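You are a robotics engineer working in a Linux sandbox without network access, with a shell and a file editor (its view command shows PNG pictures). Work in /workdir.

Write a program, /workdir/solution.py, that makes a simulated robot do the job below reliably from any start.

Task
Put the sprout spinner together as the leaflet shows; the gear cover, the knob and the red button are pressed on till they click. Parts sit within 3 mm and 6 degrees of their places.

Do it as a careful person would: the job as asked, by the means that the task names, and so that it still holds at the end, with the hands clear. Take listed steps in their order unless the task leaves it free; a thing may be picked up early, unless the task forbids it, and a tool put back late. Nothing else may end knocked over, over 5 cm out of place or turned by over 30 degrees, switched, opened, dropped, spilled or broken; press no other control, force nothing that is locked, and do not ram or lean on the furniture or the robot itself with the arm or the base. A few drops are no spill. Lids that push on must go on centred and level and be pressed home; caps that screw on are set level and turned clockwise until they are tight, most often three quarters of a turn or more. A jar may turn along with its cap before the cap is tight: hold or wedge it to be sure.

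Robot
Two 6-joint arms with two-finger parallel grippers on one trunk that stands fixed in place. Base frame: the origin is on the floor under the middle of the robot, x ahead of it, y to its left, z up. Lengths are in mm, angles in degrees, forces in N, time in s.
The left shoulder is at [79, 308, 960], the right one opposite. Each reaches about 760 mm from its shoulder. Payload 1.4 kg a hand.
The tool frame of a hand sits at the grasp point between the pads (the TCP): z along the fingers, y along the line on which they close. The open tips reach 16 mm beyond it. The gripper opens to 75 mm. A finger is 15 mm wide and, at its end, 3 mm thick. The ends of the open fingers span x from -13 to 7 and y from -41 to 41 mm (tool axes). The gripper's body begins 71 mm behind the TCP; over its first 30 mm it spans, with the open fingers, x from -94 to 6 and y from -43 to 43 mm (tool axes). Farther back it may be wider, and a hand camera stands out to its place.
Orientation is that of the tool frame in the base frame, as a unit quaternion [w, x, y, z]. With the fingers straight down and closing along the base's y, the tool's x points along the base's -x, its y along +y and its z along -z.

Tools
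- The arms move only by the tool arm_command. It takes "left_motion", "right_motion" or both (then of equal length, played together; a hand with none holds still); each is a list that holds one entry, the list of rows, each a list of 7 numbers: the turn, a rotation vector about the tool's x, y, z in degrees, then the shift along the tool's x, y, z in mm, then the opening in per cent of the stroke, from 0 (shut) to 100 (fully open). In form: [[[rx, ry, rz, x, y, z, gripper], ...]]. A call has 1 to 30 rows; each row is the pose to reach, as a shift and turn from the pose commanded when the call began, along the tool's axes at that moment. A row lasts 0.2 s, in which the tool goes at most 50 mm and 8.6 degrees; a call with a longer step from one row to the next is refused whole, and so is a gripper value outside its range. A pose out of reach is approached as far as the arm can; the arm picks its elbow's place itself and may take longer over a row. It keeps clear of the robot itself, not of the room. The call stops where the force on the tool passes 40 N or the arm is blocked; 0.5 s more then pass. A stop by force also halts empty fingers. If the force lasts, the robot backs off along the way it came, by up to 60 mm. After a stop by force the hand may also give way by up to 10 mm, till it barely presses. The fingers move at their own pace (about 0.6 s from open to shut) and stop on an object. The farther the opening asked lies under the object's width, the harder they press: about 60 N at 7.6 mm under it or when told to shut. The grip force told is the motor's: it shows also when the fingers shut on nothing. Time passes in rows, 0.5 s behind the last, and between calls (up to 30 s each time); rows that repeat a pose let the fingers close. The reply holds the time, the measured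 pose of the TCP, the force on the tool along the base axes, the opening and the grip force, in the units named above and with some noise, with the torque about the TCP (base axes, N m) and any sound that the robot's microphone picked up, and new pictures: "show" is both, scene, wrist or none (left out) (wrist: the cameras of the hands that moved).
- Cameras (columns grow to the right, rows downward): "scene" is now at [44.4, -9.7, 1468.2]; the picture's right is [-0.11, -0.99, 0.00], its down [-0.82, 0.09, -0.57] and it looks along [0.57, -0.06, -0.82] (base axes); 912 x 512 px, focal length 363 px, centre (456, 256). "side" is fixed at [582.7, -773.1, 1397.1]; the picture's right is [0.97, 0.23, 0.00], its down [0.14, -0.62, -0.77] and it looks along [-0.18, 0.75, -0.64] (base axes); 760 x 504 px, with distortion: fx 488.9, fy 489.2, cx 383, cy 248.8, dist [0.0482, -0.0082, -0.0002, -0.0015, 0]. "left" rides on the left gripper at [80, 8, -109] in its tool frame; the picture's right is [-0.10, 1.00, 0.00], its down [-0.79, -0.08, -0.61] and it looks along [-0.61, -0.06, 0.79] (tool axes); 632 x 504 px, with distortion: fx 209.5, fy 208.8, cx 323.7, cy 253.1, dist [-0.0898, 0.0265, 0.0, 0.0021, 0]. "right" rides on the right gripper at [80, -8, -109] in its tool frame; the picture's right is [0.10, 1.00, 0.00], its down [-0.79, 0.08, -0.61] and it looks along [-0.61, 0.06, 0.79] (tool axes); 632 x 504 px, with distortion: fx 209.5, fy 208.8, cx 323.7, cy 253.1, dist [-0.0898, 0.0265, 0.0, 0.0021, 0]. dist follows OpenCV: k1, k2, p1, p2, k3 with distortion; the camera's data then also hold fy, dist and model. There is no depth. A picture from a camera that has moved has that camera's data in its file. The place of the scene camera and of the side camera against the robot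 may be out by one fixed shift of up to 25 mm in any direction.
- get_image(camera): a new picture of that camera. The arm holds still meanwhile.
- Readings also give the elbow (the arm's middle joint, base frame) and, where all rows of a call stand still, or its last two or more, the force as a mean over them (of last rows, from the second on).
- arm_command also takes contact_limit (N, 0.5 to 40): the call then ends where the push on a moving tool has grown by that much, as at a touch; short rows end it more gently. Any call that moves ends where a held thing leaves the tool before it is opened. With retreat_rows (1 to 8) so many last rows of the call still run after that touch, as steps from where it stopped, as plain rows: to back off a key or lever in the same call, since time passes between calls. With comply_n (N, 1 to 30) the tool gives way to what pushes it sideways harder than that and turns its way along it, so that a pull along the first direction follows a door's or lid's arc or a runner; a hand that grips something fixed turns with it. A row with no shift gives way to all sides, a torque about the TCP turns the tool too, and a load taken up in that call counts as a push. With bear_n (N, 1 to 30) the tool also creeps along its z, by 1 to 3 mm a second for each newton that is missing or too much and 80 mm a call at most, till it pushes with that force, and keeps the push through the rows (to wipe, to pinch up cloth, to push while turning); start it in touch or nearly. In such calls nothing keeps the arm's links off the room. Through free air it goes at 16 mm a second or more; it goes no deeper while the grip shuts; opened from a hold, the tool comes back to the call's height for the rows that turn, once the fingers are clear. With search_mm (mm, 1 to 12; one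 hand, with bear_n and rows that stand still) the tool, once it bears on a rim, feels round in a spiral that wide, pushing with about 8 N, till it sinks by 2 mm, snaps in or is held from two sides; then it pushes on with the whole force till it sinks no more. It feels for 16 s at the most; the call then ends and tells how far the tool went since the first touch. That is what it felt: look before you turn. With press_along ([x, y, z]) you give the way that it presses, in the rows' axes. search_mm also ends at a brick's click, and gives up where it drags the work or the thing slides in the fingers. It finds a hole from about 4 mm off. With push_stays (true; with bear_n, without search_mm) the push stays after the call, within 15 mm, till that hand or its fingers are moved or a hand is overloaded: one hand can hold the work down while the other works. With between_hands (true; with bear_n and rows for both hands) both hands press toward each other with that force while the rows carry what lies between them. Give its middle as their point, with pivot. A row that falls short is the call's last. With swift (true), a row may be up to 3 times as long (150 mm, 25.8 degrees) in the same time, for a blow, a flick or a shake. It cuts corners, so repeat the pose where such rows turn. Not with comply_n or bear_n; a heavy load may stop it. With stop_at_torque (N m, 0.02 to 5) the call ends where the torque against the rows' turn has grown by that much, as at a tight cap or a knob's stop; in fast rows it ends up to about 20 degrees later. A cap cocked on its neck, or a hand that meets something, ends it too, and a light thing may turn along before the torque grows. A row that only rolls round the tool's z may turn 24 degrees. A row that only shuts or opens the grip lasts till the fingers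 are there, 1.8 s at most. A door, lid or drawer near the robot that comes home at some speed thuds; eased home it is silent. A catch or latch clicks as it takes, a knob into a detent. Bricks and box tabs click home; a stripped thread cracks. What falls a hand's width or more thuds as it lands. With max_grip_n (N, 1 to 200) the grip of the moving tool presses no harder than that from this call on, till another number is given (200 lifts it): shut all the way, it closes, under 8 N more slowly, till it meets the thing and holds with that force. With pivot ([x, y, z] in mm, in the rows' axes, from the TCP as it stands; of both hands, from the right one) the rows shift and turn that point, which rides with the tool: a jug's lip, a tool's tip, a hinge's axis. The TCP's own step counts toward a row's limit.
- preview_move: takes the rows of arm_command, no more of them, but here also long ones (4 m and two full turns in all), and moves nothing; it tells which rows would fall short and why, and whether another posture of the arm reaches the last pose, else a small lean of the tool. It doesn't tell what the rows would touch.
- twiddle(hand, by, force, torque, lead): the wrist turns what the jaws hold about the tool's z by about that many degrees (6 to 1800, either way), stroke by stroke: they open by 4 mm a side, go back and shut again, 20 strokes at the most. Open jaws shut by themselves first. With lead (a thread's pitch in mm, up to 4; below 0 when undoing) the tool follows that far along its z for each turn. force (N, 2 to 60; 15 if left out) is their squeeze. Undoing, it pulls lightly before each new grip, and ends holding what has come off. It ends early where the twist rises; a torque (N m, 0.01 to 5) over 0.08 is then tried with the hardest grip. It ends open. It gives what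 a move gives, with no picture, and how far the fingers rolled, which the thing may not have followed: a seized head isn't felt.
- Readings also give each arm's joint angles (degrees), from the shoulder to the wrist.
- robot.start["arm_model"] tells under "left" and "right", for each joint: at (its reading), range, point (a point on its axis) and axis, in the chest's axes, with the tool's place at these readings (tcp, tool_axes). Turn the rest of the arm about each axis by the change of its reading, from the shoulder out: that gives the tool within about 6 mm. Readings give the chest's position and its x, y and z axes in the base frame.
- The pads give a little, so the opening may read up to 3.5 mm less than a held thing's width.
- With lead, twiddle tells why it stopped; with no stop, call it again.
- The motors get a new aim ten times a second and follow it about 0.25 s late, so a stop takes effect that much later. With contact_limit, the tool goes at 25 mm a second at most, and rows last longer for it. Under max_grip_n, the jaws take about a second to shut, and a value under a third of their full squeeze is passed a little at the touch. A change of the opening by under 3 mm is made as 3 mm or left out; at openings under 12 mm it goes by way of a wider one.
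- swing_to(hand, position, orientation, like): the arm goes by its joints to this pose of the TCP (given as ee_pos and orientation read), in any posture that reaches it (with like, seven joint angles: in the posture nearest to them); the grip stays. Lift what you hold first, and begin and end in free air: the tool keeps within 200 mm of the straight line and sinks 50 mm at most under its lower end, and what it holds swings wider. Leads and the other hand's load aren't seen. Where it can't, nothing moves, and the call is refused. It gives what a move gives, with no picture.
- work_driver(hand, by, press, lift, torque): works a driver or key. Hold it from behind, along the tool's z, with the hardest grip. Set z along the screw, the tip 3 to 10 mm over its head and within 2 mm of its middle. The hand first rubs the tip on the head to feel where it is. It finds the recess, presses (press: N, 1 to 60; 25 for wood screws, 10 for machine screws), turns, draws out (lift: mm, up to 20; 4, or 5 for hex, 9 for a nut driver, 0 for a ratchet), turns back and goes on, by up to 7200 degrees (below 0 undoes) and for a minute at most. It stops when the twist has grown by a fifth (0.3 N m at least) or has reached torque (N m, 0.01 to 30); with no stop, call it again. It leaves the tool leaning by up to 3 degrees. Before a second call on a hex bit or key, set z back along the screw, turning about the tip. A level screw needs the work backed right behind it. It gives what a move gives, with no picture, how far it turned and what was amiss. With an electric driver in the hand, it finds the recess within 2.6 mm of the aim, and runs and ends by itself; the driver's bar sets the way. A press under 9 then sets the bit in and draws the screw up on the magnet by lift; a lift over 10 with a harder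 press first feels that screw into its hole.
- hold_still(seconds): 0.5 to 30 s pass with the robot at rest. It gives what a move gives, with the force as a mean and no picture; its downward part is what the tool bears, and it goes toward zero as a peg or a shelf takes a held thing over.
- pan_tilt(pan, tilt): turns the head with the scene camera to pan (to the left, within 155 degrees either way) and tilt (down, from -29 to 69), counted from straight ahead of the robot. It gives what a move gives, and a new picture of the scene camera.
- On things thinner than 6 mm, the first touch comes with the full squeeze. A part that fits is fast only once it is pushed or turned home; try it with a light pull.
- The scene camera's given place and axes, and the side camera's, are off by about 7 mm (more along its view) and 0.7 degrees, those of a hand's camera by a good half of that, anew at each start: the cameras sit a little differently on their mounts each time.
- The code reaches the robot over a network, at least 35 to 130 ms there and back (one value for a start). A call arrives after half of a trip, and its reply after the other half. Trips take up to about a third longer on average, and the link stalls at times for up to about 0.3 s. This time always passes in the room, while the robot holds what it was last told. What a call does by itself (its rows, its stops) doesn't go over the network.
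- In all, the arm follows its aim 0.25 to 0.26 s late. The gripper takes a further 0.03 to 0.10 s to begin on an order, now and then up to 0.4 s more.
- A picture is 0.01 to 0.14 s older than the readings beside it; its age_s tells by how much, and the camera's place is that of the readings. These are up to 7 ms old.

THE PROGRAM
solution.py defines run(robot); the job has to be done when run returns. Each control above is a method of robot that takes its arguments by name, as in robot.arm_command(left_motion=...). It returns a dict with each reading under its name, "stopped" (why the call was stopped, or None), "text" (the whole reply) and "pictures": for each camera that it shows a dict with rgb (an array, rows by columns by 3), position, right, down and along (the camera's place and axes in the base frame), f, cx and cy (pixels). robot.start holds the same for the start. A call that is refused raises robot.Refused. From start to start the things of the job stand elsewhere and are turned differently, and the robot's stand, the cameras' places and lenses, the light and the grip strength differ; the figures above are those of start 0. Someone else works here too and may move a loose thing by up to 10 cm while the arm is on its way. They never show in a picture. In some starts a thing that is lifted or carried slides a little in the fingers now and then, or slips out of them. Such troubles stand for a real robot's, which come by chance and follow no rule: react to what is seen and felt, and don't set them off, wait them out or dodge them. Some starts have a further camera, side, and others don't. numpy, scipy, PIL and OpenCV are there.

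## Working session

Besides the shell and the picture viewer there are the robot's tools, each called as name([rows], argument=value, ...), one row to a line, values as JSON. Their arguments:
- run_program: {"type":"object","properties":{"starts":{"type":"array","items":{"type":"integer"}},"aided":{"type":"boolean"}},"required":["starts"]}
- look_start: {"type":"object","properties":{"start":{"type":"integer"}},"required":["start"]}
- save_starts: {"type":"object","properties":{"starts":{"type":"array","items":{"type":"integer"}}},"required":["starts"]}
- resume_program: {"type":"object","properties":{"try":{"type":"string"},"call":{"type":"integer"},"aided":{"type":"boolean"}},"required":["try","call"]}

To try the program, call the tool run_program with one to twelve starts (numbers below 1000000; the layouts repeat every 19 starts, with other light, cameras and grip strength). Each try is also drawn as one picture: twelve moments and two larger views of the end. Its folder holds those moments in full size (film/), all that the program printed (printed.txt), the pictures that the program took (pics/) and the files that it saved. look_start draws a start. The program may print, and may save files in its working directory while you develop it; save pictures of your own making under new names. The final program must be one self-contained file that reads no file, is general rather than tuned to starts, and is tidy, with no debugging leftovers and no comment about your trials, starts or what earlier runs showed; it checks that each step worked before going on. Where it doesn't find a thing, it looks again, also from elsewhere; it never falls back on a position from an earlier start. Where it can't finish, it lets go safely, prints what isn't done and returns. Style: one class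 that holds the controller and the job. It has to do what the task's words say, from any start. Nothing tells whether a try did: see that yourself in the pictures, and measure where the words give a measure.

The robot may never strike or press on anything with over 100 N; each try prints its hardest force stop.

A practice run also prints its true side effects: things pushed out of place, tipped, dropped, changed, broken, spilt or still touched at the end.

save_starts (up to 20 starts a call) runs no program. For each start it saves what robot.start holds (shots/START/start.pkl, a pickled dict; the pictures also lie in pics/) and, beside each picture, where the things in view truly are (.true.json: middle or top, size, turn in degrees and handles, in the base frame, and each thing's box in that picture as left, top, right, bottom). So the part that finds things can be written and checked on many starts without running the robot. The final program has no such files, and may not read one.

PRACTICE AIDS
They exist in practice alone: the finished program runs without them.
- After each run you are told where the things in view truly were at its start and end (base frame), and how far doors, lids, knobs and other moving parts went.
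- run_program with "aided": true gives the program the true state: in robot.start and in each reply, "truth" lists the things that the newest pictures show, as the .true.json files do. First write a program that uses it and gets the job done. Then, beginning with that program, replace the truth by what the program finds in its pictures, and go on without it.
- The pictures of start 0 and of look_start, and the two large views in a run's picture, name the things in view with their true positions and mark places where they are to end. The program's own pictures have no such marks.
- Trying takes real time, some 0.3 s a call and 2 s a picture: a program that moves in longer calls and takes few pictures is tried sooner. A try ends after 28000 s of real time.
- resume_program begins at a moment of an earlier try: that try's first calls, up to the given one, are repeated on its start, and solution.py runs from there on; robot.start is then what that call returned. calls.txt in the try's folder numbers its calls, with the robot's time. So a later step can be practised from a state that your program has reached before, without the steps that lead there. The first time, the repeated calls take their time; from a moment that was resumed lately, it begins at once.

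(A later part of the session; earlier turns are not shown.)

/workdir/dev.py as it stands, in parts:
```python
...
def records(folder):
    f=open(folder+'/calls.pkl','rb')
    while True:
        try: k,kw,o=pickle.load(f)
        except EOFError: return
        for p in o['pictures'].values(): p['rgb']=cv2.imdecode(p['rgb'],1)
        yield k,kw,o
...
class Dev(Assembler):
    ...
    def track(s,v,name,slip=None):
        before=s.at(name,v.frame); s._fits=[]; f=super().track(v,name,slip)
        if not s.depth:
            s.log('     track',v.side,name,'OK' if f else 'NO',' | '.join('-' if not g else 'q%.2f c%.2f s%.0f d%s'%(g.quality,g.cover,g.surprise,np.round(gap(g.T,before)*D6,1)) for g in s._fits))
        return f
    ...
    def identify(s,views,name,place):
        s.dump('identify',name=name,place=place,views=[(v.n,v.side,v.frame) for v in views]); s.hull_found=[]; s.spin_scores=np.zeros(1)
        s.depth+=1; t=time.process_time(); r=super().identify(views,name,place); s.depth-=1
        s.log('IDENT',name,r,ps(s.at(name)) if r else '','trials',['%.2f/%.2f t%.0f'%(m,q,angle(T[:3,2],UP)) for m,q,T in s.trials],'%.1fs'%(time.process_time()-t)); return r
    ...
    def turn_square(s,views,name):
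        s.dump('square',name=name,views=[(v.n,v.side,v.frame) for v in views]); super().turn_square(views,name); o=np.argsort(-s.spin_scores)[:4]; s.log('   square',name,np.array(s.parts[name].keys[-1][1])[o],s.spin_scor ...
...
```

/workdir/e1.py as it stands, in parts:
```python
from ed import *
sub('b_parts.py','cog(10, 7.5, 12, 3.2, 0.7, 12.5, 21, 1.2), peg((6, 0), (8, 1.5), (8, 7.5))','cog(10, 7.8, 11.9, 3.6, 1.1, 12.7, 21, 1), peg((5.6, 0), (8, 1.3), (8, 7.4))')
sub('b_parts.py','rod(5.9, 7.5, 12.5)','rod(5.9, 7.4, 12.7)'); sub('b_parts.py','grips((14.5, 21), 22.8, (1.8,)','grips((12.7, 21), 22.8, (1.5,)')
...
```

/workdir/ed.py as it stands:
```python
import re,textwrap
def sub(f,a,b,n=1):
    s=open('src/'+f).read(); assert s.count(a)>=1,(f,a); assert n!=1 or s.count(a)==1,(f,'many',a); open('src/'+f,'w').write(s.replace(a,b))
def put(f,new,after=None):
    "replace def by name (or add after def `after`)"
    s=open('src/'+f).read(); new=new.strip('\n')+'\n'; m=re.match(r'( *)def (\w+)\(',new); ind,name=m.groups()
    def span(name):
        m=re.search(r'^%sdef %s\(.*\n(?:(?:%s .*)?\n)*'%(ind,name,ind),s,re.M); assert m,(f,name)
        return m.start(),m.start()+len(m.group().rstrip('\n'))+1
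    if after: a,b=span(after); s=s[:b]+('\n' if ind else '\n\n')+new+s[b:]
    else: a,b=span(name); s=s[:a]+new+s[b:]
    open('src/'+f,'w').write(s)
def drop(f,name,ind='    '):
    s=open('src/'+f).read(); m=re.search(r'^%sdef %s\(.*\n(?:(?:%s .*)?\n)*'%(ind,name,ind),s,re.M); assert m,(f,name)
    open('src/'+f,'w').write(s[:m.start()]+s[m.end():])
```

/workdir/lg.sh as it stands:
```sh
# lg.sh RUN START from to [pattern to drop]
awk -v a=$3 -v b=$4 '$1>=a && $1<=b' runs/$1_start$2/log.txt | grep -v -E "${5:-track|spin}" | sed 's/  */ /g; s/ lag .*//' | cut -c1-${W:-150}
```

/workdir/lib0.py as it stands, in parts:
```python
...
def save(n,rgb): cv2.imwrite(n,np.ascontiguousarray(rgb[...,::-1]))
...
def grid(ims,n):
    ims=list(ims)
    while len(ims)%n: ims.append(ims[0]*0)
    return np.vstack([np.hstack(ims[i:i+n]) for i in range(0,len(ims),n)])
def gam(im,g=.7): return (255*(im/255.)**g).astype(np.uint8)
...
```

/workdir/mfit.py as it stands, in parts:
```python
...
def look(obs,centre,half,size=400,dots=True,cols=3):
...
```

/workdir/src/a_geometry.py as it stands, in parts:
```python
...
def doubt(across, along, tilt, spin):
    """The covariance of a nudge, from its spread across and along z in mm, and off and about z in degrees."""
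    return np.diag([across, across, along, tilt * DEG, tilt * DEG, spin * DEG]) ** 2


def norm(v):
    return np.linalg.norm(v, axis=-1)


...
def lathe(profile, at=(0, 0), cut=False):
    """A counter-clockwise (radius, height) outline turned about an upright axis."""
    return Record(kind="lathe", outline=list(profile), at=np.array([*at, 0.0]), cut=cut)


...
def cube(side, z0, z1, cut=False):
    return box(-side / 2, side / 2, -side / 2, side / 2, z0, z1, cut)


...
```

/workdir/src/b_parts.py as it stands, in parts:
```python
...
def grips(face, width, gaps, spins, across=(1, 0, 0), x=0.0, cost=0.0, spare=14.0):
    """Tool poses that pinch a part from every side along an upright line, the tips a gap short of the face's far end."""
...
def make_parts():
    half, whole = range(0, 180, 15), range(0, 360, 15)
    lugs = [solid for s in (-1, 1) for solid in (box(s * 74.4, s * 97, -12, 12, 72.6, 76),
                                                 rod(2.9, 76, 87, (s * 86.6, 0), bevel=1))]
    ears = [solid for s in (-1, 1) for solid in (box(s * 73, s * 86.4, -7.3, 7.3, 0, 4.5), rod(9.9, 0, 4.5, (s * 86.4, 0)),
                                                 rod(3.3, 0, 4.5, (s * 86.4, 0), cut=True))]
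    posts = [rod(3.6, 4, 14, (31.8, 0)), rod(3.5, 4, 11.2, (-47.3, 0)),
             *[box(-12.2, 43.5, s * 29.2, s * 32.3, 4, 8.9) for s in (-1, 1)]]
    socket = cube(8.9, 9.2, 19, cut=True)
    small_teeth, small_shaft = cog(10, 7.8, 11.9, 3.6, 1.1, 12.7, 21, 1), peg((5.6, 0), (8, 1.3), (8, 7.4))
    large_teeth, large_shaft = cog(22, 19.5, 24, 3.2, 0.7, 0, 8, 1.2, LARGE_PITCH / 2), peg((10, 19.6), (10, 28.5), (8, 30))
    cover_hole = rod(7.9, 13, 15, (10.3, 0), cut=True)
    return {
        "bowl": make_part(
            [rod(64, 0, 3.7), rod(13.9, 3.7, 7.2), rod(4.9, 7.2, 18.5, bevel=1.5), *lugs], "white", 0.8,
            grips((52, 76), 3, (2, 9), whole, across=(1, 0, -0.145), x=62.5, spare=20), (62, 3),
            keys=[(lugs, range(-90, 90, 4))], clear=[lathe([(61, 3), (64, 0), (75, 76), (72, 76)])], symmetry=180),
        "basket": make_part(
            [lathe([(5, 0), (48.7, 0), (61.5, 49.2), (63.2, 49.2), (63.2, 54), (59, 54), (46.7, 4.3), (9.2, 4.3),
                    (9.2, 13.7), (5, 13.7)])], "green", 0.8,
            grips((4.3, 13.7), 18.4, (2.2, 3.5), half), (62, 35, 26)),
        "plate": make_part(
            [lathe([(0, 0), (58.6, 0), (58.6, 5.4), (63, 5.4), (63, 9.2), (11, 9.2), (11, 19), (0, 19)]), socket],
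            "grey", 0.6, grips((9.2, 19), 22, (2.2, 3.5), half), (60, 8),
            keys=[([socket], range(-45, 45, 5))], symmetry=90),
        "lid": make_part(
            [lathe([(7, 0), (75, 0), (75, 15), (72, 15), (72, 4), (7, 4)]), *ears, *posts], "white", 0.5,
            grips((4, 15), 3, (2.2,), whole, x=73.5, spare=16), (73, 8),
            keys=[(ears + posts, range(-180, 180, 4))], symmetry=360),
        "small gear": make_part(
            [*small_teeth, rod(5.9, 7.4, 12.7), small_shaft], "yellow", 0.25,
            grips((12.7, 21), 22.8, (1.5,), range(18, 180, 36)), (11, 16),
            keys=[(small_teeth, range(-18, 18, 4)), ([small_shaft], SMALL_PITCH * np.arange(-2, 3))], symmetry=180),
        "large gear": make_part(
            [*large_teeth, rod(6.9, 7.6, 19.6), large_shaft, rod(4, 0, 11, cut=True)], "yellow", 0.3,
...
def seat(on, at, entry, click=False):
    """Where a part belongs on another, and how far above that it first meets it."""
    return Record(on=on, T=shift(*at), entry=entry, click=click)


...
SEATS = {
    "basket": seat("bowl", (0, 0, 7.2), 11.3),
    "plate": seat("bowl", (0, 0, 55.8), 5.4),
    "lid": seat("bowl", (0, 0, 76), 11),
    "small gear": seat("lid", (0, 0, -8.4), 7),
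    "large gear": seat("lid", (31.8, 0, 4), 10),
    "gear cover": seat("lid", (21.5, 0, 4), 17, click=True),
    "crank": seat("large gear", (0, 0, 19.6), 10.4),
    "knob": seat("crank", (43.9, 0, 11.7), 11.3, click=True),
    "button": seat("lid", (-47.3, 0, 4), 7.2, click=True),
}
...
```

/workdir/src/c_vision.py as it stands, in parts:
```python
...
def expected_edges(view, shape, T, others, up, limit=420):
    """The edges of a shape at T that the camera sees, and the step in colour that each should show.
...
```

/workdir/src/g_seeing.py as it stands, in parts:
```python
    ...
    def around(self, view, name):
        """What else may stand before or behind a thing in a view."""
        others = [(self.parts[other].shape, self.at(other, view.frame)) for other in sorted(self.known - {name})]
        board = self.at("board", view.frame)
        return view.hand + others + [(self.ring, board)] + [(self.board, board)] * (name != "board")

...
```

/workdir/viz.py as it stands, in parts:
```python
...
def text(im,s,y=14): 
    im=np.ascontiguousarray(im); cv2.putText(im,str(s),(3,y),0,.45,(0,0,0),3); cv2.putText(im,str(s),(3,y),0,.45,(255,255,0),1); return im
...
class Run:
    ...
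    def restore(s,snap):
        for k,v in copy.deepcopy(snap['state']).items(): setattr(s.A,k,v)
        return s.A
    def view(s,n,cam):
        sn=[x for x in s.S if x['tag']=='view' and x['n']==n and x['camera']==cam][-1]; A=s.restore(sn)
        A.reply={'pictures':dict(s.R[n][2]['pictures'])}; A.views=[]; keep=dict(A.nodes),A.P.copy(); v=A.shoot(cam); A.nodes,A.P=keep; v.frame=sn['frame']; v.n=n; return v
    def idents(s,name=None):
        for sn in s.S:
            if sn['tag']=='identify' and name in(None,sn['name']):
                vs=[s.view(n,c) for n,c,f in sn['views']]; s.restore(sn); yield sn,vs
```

```bash
cd /workdir && python - <<'E'
from ed import *
f='b_parts.py'
sub(f,'''box(s * 74.4, s * 97, -12, 12, 72.6, 76),
                                                 rod(2.9, 76, 87, (s * 86.6, 0), bevel=1))]''','''box(s * 74.4, s * 97, -12, 12, 72.3, 75.8),
                                                 rod(2.9, 75.8, 86.8, (s * 86.3, 0), bevel=1.3))]''')
sub(f,'''(box(s * 73, s * 86.4, -7.3, 7.3, 0, 4.5), rod(9.9, 0, 4.5, (s * 86.4, 0)),
                                                 rod(3.3, 0, 4.5, (s * 86.4, 0), cut=True))]''','''(box(s * 73, s * 86, -7.1, 7.1, 0, 4), rod(9.9, 0, 4, (s * 86, 0)),
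                                                 rod(3.4, 0, 4, (s * 86, 0), cut=True))]''')
sub(f,'''posts = [rod(3.6, 4, 14, (31.8, 0)), rod(3.5, 4, 11.2, (-47.3, 0)),
             *[box(-12.2, 43.5, s * 29.2, s * 32.3, 4, 8.9) for s in (-1, 1)]]''','''posts = [rod(3.75, 4, 14.2, (31.9, 0), bevel=0.7), rod(3.8, 4, 11.2, (-46.4, 0), bevel=0.7),
             *[box(-12, 43.4, s * 29.6, s * 32.2, 4, 8.1) for s in (-1, 1)]]''')
sub(f,'cube(8.9, 9.2, 19, cut=True)','cube(8.9, 9, 19, cut=True)')
sub(f,'rod(7.9, 13, 15, (10.3, 0), cut=True)','rod(8.5, 13, 15, (10.3, 0), cut=True)')
sub(f,'[rod(64, 0, 3.7), rod(13.9, 3.7, 7.2), rod(4.9, 7.2, 18.5, bevel=1.5), *lugs]','[rod(64, 0, 2.7), rod(14, 2.7, 6.8), rod(5, 6.8, 18, bevel=1.5), *lugs]')
sub(f,'''[lathe([(5, 0), (48.7, 0), (61.5, 49.2), (63.2, 49.2), (63.2, 54), (59, 54), (46.7, 4.3), (9.2, 4.3),
                    (9.2, 13.7), (5, 13.7)])], "green", 0.8,
            grips((4.3, 13.7), 18.4, (2.2, 3.5), half)''','''[lathe([(5.2, 0), (49.7, 0), (62, 53.8), (58.8, 53.8), (46.8, 3.9), (9, 3.9), (9, 12.9), (5.2, 12.9)])], "green", 0.8,
            grips((3.9, 12.9), 18, (2, 3.2), half)''')
sub(f,'''(58.6, 0), (58.6, 5.4), (63, 5.4), (63, 9.2), (11, 9.2), (11, 19), (0, 19)]), socket],
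            "grey", 0.6, grips((9.2, 19)''','''(58.5, 0), (58.5, 6), (63, 6), (63, 9), (11, 9), (11, 19), (0, 19)]), socket],
            "grey", 0.6, grips((9, 19)''')
sub(f,'(7, 0), (75, 0), (75, 15), (72, 15), (72, 4), (7, 4)','(6.9, 0), (75, 0), (75, 14.8), (71.9, 14.8), (71.9, 3.9), (6.9, 3.9)')
sub(f,'"basket": seat("bowl", (0, 0, 7.2), 11.3)','"basket": seat("bowl", (0, 0, 7), 11)')
sub(f,'(0, 0, 55.8), 5.4)','(0, 0, 55), 6)')
sub(f,'(31.8, 0, 4), 10)','(31.9, 0, 4), 10)')
sub(f,'(21.5, 0, 4)','(21.6, 0, 4)')
sub(f,'(-47.3, 0, 4)','(-46.4, 0, 4)')
E
cat viz.py | head -70; ls t2[0-4].py; cat t24.py
```

```text
from dev import *
from lib0 import save,grid,gam
def overlay(view,items,z=2,crop=None,g=.7):
    "items: (P in cam frame, colour)"
    im=gam(np.clip(view.image,0,255),g); o=np.zeros(2)
    if crop is not None:
        x0,y0,x1,y1=[int(c) for c in crop]; im=cv2.getRectSubPix(im,(x1-x0,y1-y0),((x0+x1-1)/2,(y0+y1-1)/2)); o=np.array([x0,y0])
    im=cv2.resize(im,None,fx=z,fy=z,interpolation=cv2.INTER_CUBIC)
    for X,c in items:
        X=X[X[:,2]>10]
        for u in (project(view,X)-o+.5)*z-.5:
            if 0<=u[0]<im.shape[1]-1 and 0<=u[1]<im.shape[0]-1: cv2.circle(im,(int(u[0]*16),int(u[1]*16)),10,c,-1,cv2.LINE_AA,4)
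    return im
def edges_of(A,view,name,T=None):
    T=A.at(name,view.frame) if T is None else T
    shape=A.board if name=='board' else A.parts[name].shape
    e=expected_edges(view,shape,T,A.around(view,name),A.at(view.frame)[2,:3]); return apply(T,e.P)
def show(A,view,names=None,z=1.5,crop=None):
    names=names or ['board',*A.known]
    return overlay(view,[(edges_of(A,view,n),(255,0,255) if n=='board' else (0,255,255)) for n in names],z,crop)
def near(A,view,name,n=320,T=None,m=1.25):
    T=A.at(name,view.frame) if T is None else T; p=A.parts[name]; c=apply(T,p.centre); u=project(view,c); r=int(max(m*p.radius*view.focal[0]/c[2],14))
    im=overlay(view,[(edges_of(A,view,name,T),(255,0,255))],n/(2*r),(int(u[0])-r,int(u[1])-r,int(u[0])+r,int(u[1])+r))
    return cv2.resize(im,(n,n))[::-1,::-1].copy() if view.hand else cv2.resize(im,(n,n))
def text(im,s,y=14): 
    im=np.ascontiguousarray(im); cv2.putText(im,str(s),(3,y),0,.45,(0,0,0),3); cv2.putText(im,str(s),(3,y),0,.45,(255,255,0),1); return im
_P=make_parts(); core.make_parts=lambda:_P
def masks(v):
    im=np.zeros(v.image.shape,np.uint8)
    for k,c in dict(white=(255,255,255),grey=(90,90,200),wood=(140,90,40),green=(0,200,0),yellow=(255,230,0),red=(255,0,0)).items(): im[v.tints[k]]=c
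    return im
def scene_of(folder):
    R=list(records(folder)); A=Assembler(Record(start=R[0][2])); A.read(R[5][2]);  A.add("scene camera", None, make_view(A.reply["pictures"]["scene"]).told, doubt(16, 16, 0.8, 0.8))
    A.add('board',None,shift(520,0,750),doubt(90,50,.01,7)); v=A.shoot('scene'); A.find_board(v); return A,v
def snaps(folder):
    f=open(folder+'/snaps.pkl','rb')
    while True:
        try: yield pickle.load(f)
        except EOFError: return
class Run:
    "a recorded try: restore the assembler at a snapshot"
    def __init__(s,folder): s.R=list(records(folder)); s.R=[s.R[0]]*s.R[0][1].get('n0',0)+s.R; s.S=list(snaps(folder)); s.A=Assembler(Record(start=s.R[0][2])); s.s=int(folder.split('start')[1].strip('/'))%19
    def restore(s,snap):
        for k,v in copy.deepcopy(snap['state']).items(): setattr(s.A,k,v)
        return s.A
    def view(s,n,cam):
        sn=[x for x in s.S if x['tag']=='view' and x['n']==n and x['camera']==cam][-1]; A=s.restore(sn)
        A.reply={'pictures':dict(s.R[n][2]['pictures'])}; A.views=[]; keep=dict(A.nodes),A.P.copy(); v=A.shoot(cam); A.nodes,A.P=keep; v.frame=sn['frame']; v.n=n; return v
    def idents(s,name=None):
        for sn in s.S:
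            if sn['tag']=='identify' and name in(None,sn['name']):
                vs=[s.view(n,c) for n,c,f in sn['views']]; s.restore(sn); yield sn,vs
t20.py
t21.py
t22.py
t23.py
t24.py
from pv import *
def crop(folder,n,name,P,half,size=300,names=()):
    r=Run(folder); sn=[x for x in r.S if x['tag']=='view' and x['n']>=n][0]; n=sn['n']; v=r.view(n,sn['camera']); A=r.A
    for k in ['board',name]: A.track(v,k)
    T=A.at(name,v.frame); c=apply(T,P); z=unit(c); up=A.at(v.frame)[2,:3]; x=unit(np.cross(z,up)); y=np.cross(z,x)
    u,w=np.meshgrid(*[np.linspace(-half,half,size)]*2); m=project(v,c+u[...,None]*x+w[...,None]*y).astype(np.float32)
    raw=r.R[n][2]['pictures'][sn['camera']]['rgb']; im=cv2.remap(raw,m[...,0],m[...,1],cv2.INTER_CUBIC).astype(float)
    lo,hi=np.percentile(im,[1,99.5]); im=gam(np.clip((im-lo)/(hi-lo)*255,0,255),.8)
    for k in names:
        X=edges_of(A,v,k); X=X*(c@z/(X@z))[:,None]-c
        for a in (np.c_[X@x,X@y]/half+1)/2*(size-1): cv2.circle(im,(int(a[0]*16),int(a[1]*16)),12,(255,0,255),-1,cv2.LINE_AA,4)
    return text(im,'%s %d %.0fmm'%(folder[-2:],n,norm(c)))
if __name__=='__main__':
    ims=[crop(f'runs/014_start{s}',n,'plate',(0,0,17),16) for s,n in ((7,72),(7,95),(7,96),(5,103))]
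    ims+=[crop(f'runs/014_start{s}',n,'lid',(0,0,4),h) for s,n,h in ((7,125,16),(7,158,30),(5,154,30),(5,163,30))]
    save('v/a.png',grid(ims,4))
```

```bash
cd /workdir && cat > t25.py <<'E'
from mfit import *
ims=[]
for s in (1,5,7):
    r=Run(f'runs/014_start{s}')
    ids=list(r.idents('small gear'))
    for sn in [x for x in r.S if x['tag']=='square' and x['name']=='small gear']:
        isn,ivs=[i for i in ids if i[0]['n']<sn['n']][-1]
        A=r.restore(isn); A.identify(ivs,'small gear',isn['place']); T=A.at('small gear','board')
        vs=[r.view(n,c) for n,c,f in sn['views']]; A=r.restore(sn); A.add('small gear','board',T,doubt(1,1,2,2))
        for v in vs: A.track(v,'small gear')
        A.turn_square(vs,'small gear'); print(s,sn['n'],ps(T),ps(A.at('small gear')),A.spin_scores.round(3))
        for v in vs:
            T=A.at('small gear',v.frame); o=Record(v=v,T=T,up=A.at(v.frame)[2,:3],tag=f'{s}:{v.n}',d=norm(T[:3,3]),q=0)
            o.e=expected_edges(v,A.parts['small gear'].shape,T,A.around(v,'small gear'),o.up); ims+=look([o],(0,0,10),17,250,False)+look([o],(0,0,10),17,250)
save('v/a.png',grid(ims,6))
E
python t25.py
```

```text
1 20 (-80.8 -5.6 0.1 y32.3 t0.1) (433.8 -39.8 759.4 y-40.1 t1.8) [0.37 0.22 0.31 0.35 0.26]
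1 37 (-83.8 -4.9 0.1 y-32.3 t0.1) (431.0 -38.7 758.9 y-31.9 t2.0) [0.3  0.3  0.38 0.27 0.34]
1 53 (-79.6 -8.3 5.5 y71.5 t62.8) (436.1 -42.2 762.2 y70.1 t60.5) [0.2  0.2  0.22 0.18 0.21]
1 197 (-17.7 119.1 1.5 y48.0 t59.0) (497.8 85.4 759.2 y47.5 t58.0) [0.1  0.11 0.25 0.09 0.14]
5 133 (-7.6 -129.9 0.1 y-73.2 t0.1) (498.5 -178.2 757.7 y-145.7 t1.6) [0.35 0.23 0.29 0.33 0.19]
7 130 (-146.6 -240.1 -0.1 y61.3 t0.1) (371.1 -216.3 755.7 y61.9 t1.4) [0.19 0.21 0.36 0.19 0.31]
```

View /workdir/v/a.png

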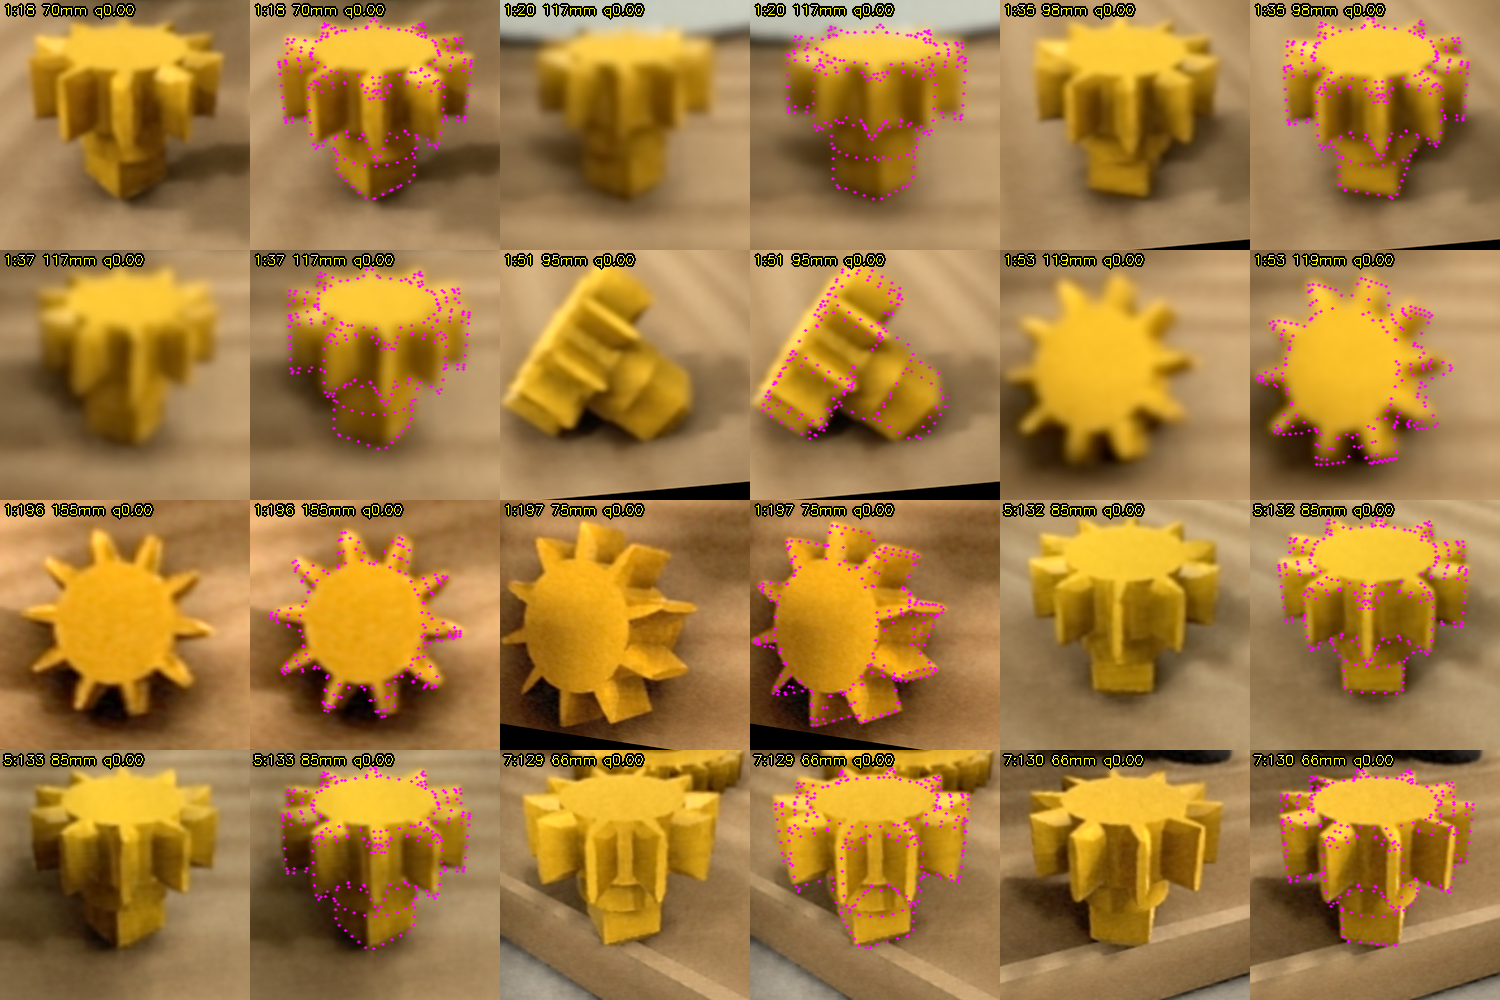

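```bash
cd /workdir && W=190 bash lg.sh 014 1 20 75 'spin|board|bowl OK|lid OK|plate OK|basket OK' | cut -c1-170 | head -50; W=150 bash lg.sh 014 4 50 64 'spin|board|bowl OK|lid OK'
```

```text
 20 track right gear cover OK q0.35 c0.96 s1 d[-0.5 -0.1 0. -0.1 -0.1 0.3]
 20 track right small gear OK q0.36 c0.99 s1 d[ 0.2 -0.3 0.6 -0.3 -0.2 0.2]
 20 square small gear [-72. 36. 0. 72.] [0.27 0.26 0.22 0.15] (433.7 -40.0 758.9 y-40.1 t0.0)
 20 PLAN small gear left cost 0.6 pitch 20/20 yaw -76/-36 w 22.8 to (501.8 85.0 758.9 y0.0 t0.0) 0.1s
 20 TAKE small gear
 22 track left gear cover NO -
 22 track left small gear OK q0.64 c0.94 s1 d[-0. -0. -0.5 -0.2 0.5 0.2] | q0.64 c0.93 s1 d[ 0. -0.1 -0.9 -0. 0.9 0.2]
 24 settle 2 miss 0.52 dz -0.8
 25 track left small gear OK q0.60 c0.86 s1 d[ 0.2 0.5 -0.4 0.6 0.4 0.3]
 26 lower 15.0 behind 4.3 over 4.3 F [-0.3 0.9 0.5] 
 27 grip 0 w 0.0 f 43.8
 28 grip 14 w 14.1 f 0.0
 29 >>> the fingers did not close on the small gear
 31 track right gear cover OK q0.28 c1.00 s1 d[ 1. -0.7 -0.9 -0.1 0.3 -0.1]
 32 track right lid NO -
 32 track right gear cover OK q0.58 c0.95 s3 d[0.4 0.2 1.9 0.2 0.3 0.1]
 32 IDENT bowl True (566.3 -35.4 759.1 y-90.3 t0.1) trials ['0.55/0.45 t0', '0.55/0.45 t0'] 1.5s
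 33 track right gear cover OK q0.53 c0.95 s5 d[ 2.6 -0.4 2.2 -0.7 -0.5 -0.1]
 34 track right lid NO -
 34 IDENT small gear True (430.8 -39.0 758.7 y-32.2 t0.0) trials ['0.58/0.47 t1', '0.15/0.16 t75', '0.56/0.45 t1', '0.15/0.22 t138'] 0.6s
 35 track right lid NO -
 35 track right small gear OK q0.38 c0.99 s1 d[-0.1 0.1 -0.4 -0.1 0.2 0.2]
 37 track right gear cover OK q0.45 c0.95 s1 d[ 0.3 -0. -0.2 -0.2 0.1 0.3]
 37 track right small gear OK q0.41 c0.99 s1 d[ 0.1 -0.3 0.6 -0.2 -0.3 0.4]
 37 square small gear [ 0. -36. 72. 36.] [0.27 0.25 0.25 0.21] (430.8 -39.1 758.5 y-32.2 t0.0)
 37 PLAN small gear left cost 0.6 pitch 20/20 yaw -104/-72 w 22.8 to (502.0 85.1 758.6 y0.0 t0.0) 0.1s
 37 TAKE small gear
 39 track left gear cover OK q0.61 c1.00 s2 d[-0.3 -1. -0.7 -0. 0.1 -0.2]
 39 track left small gear OK q0.58 c0.90 s1 d[-0.2 0.2 -0.1 0.6 0.4 0.6] | q0.58 c0.90 s1 d[-0.3 0.3 0.1 0.4 0.3 0.3]
 40 settle 1 miss 0.30 dz 1.5
 41 track left small gear OK q0.56 c0.78 s1 d[ 0.1 0.4 -1.1 0.1 -0.4 0.5]
 42 lower 17.4 behind 2.8 over 2.8 F [0.1 0.6 0.7] 
 43 grip 0 w 0.0 f 43.9
 44 grip 14 w 14.1 f 0.2
 45 >>> the fingers did not close on the small gear
 47 track right gear cover OK q0.31 c1.00 s1 d[ 0.6 0.2 -0.5 -0.3 0.3 -0.1]
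 48 track right lid NO -
 48 track right gear cover OK q0.63 c0.95 s1 d[-0.5 0.3 0.4 0.2 -0. -0.1]
 48 IDENT bowl True (566.3 -35.9 758.8 y-89.1 t0.3) trials ['0.54/0.44 t1', '0.54/0.44 t1'] 1.6s
 49 track right gear cover OK q0.49 c0.99 s4 d[ 2. -0.5 2.3 -0.7 -0.3 0.2]
 50 track right lid NO -
 50 IDENT small gear True (435.6 -40.4 761.2 y27.9 t56.0) trials ['0.05/0.05 t7', '0.38/0.39 t55', '0.37/0.37 t58', '0.14/0.19 t89'] 0.7s
 51 track right gear cover OK q0.30 c0.97 s1 d[ 0. -0. -0.2 -0.4 -0. 0.2]
 51 track right small gear OK q0.25 c0.99 s9 d[-1. -1.7 0.6 -0.2 0.7 0.6]
 53 track right gear cover OK q0.41 c0.92 s1 d[ 0.3 0.3 -0.3 -0.1 -0.1 0.2]
 53 track right small gear OK q0.47 c1.00 s2 d[-0.2 0.3 -0.1 0.6 0.1 0.9]
 53 square small gear [ 36. -36. -72. 72.] [0.17 0.16 0.14 0.11] (436.2 -40.4 760.5 y56.2 t55.3)
 53 PLAN small gear left cost 1.3 pitch 25/30 yaw -23/-132 w 22.8 to (501.9 85.5 758.3 y-60.0 t0.0) 0.1s
 53 TAKE small gear
 55 track left gear cover OK q0.46 c1.00 s3 d[-0.9 0.9 0.4 0.1 0.1 -0.3]
 51 track left gear cover NO -
 51 track left bowl NO -
 52 track left plate NO -
 52 track left gear cover OK q0.81 c0.99 s5 d[ 0.1 -1.8 0.2 0.5 0.4 0.2]
 52 IDENT basket True (639.6 194.5 760.7 y-5.5 t0.0) trials ['0.43/0.36 t2', '0.59/0.47 t0', '0.10/0.12 t168', '0.01/0.10 t51', '0.01/0.12 t129', '0.0
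 52 PLAN basket left cost 1.8 pitch 30/30 yaw -5/-105 w 18.4 to (478.5 -5.3 767.9 y-104.5 t0.2) 0.1s
 52 TAKE basket
 53 track left gear cover OK q0.95 c1.00 s4 d[-1.1 -0.6 -0.4 -0.1 -0.2 0.1]
 53 track left plate OK q0.50 c1.00 s5 d[-1.5 0.8 0.2 -0.3 0.2 0.4]
 53 track left basket OK q0.44 c0.98 s5 d[-0.9 0.5 -0.7 0. -0. 0.1] | q0.44 c0.98 s6 d[-1.1 0.5 -0.8 0. -0. 0. ]
 57 settle 4 miss 1.17 dz -2.7
 58 track left basket OK q0.31 c0.98 s3 d[-0.1 0.2 -1.3 -0.2 -0. -0.1]
 59 lower 13.2 behind 5.5 over 5.4 F [0.5 0.1 0.8] 
 60 grip 0 w 0.0 f 35.7
 61 grip 14 w 14.0 f 0.2
 62 >>> the fingers did not close on the basket
 63 track left gear cover NO -
 63 track left bowl NO -
 64 track left plate NO -
 64 track left gear cover OK q0.76 c0.97 s5 d[ 0.3 -1.2 0. 0.5 0.6 -0. ]
 64 IDENT basket True (640.3 193.6 761.1 y-5.3 t0.0) trials ['0.59/0.47 t0', '0.58/0.47 t0', '0.16/0.16 t165', '0.01/0.10 t54', '0.01/0.13 t131', '0.0
 64 PLAN basket left cost 2.0 pitch 30/30 yaw -5/-105 w 18.4 to (478.2 -5.3 768.3 y-104.5 t0.2) 0.0s
 64 TAKE basket
```

```bash
cd /workdir && cat > t26.py <<'E'
from viz import *
ims=[]
for s,ns in ((1,(25,27,41,43)),(7,(134,136,137)),(4,(58,60)),(5,(137,139,140))):
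    R=list(records(f'runs/014_start{s}'))
    for n in ns:
        for c,p in R[n][2]['pictures'].items():
            im=cv2.resize(gam(p['rgb'][::-1,::-1][150:330,220:400].astype(float),.7),(360,360),interpolation=cv2.INTER_CUBIC); ims.append(text(im,f'{s}:{n} {c}'))
save('v/a.png',grid(ims,4))
E
python t26.py;  W=150 bash lg.sh 014 5 133 160 'spin|board|bowl OK|lid OK|cover'
```

```text
133 track right bowl NO -
133 track right small gear OK q0.36 c0.98 s12 d[ 1.7 -0.5 0.7 -0. 0.1 -0.4]
133 square small gear [ 36. 0. -72. -36.] [0.21 0.19 0.18 0.17] (497.6 -178.5 757.8 y-36.1 t0.1)
133 PLAN small gear right cost 0.2 pitch 10/10 yaw 72/-242 w 22.8 to (419.5 -18.6 823.7 y9.7 t0.1) 0.1s
133 TAKE small gear
134 track right bowl NO -
134 track right small gear OK q0.59 c0.99 s2 d[-0.5 -0.6 0.7 -0.5 -0. 0.8] | q0.57 c0.99 s5 d[-0.8 -0.7 0.3 0. -1.3 0.5]
136 settle 2 miss 0.94 dz 0.4
137 track right small gear OK q0.56 c0.99 s1 d[-0.4 0.5 -1.5 -0.1 0.2 0.5]
138 lower 16.3 behind -0.6 over -0.5 F [5.3 1.2 0. ] 
139 grip 0 w 21.4 f 57.6
139 track right small gear OK q0.52 c0.97 s1 d[-0. 0.5 0.1 0.6 -0.7 0.6] | q0.52 c0.98 s3 d[ 0.1 0.8 1.2 -0.5 -0.8 1.1]
139 load small gear [ 0.05 0.01 -1.92 0.1 0.03 0.94] w 21.4 
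140 track right small gear OK q0.50 c0.96 s1 d[ 0. 0.2 0.5 0.3 -0.9 0.4] | q0.56 c0.97 s16 d[-0.2 1.1 2.3 -3.8 -1.4 0.2]
140 load small gear [-0.12 0.06 -2. 0.32 0.07 1.49] w 21.4 
140 INSERT small gear
141 track right small gear OK q0.33 c0.90 s0 d[ 0. 0. 0.9 0.4 -0.1 -0.1] | q0.34 c0.89 s4 d[ 0.2 0.4 2. -1. 0.2 0.2]
141 load small gear [-0.31 0.09 -1.92 0.32 0.04 1.5 ] w 21.4 (4.2 -0.4 26.7 y89.7 t0.5) sd [0.5 0.3 0.5 0.8 0.9 0.8]
146 settle 5 miss 0.42 dz -0.8
147 track right small gear OK q0.32 c0.89 s1 d[ 0.1 -0. 0.9 0.5 -0. -0. ] | q0.33 c0.87 s10 d[ 0.1 0.8 -0.2 -2. -2.2 -0.3]
147 load small gear [-0.37 0.14 -1.92 0.29 0.16 1.5 ] w 21.4 (0.6 -1.0 17.5 y90.2 t0.0) sd [0.4 0.3 0.5 0.7 0.9 0.7]
153 settle 6 miss 0.30 dz 0.4
154 track right small gear OK q0.32 c0.91 s0 d[ 0.1 -0.1 1.1 0.3 0.1 0.1] | q0.32 c0.89 s11 d[ 0.1 1. -1.1 -2.6 -1.9 -0.5]
154 load small gear [-0.44 0.17 -1.89 0.22 0.18 1.51] w 21.4 (0.5 -0.2 18.9 y89.7 t0.1) sd [0.4 0.3 0.5 0.7 0.8 0.7]
155 lower 8.4 behind 1.3 over 1.3 F [-1.6 0. 0.3] (0.3 0.4 11.8 y89.9 t0.2)
156 lower 5.0 behind 1.1 over 2.4 F [0.6 0.3 0.7] (0.2 1.0 7.9 y89.9 t0.2)
157 lower 5.0 behind 1.1 over 3.5 F [1.6 1.6 2.3] (0.6 -0.4 4.0 y89.9 t0.2)
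158 lower 5.0 behind 4.5 over 8.0 F [0.5 0.3 2.5] (0.6 -0.3 3.5 y90.1 t0.3)
```

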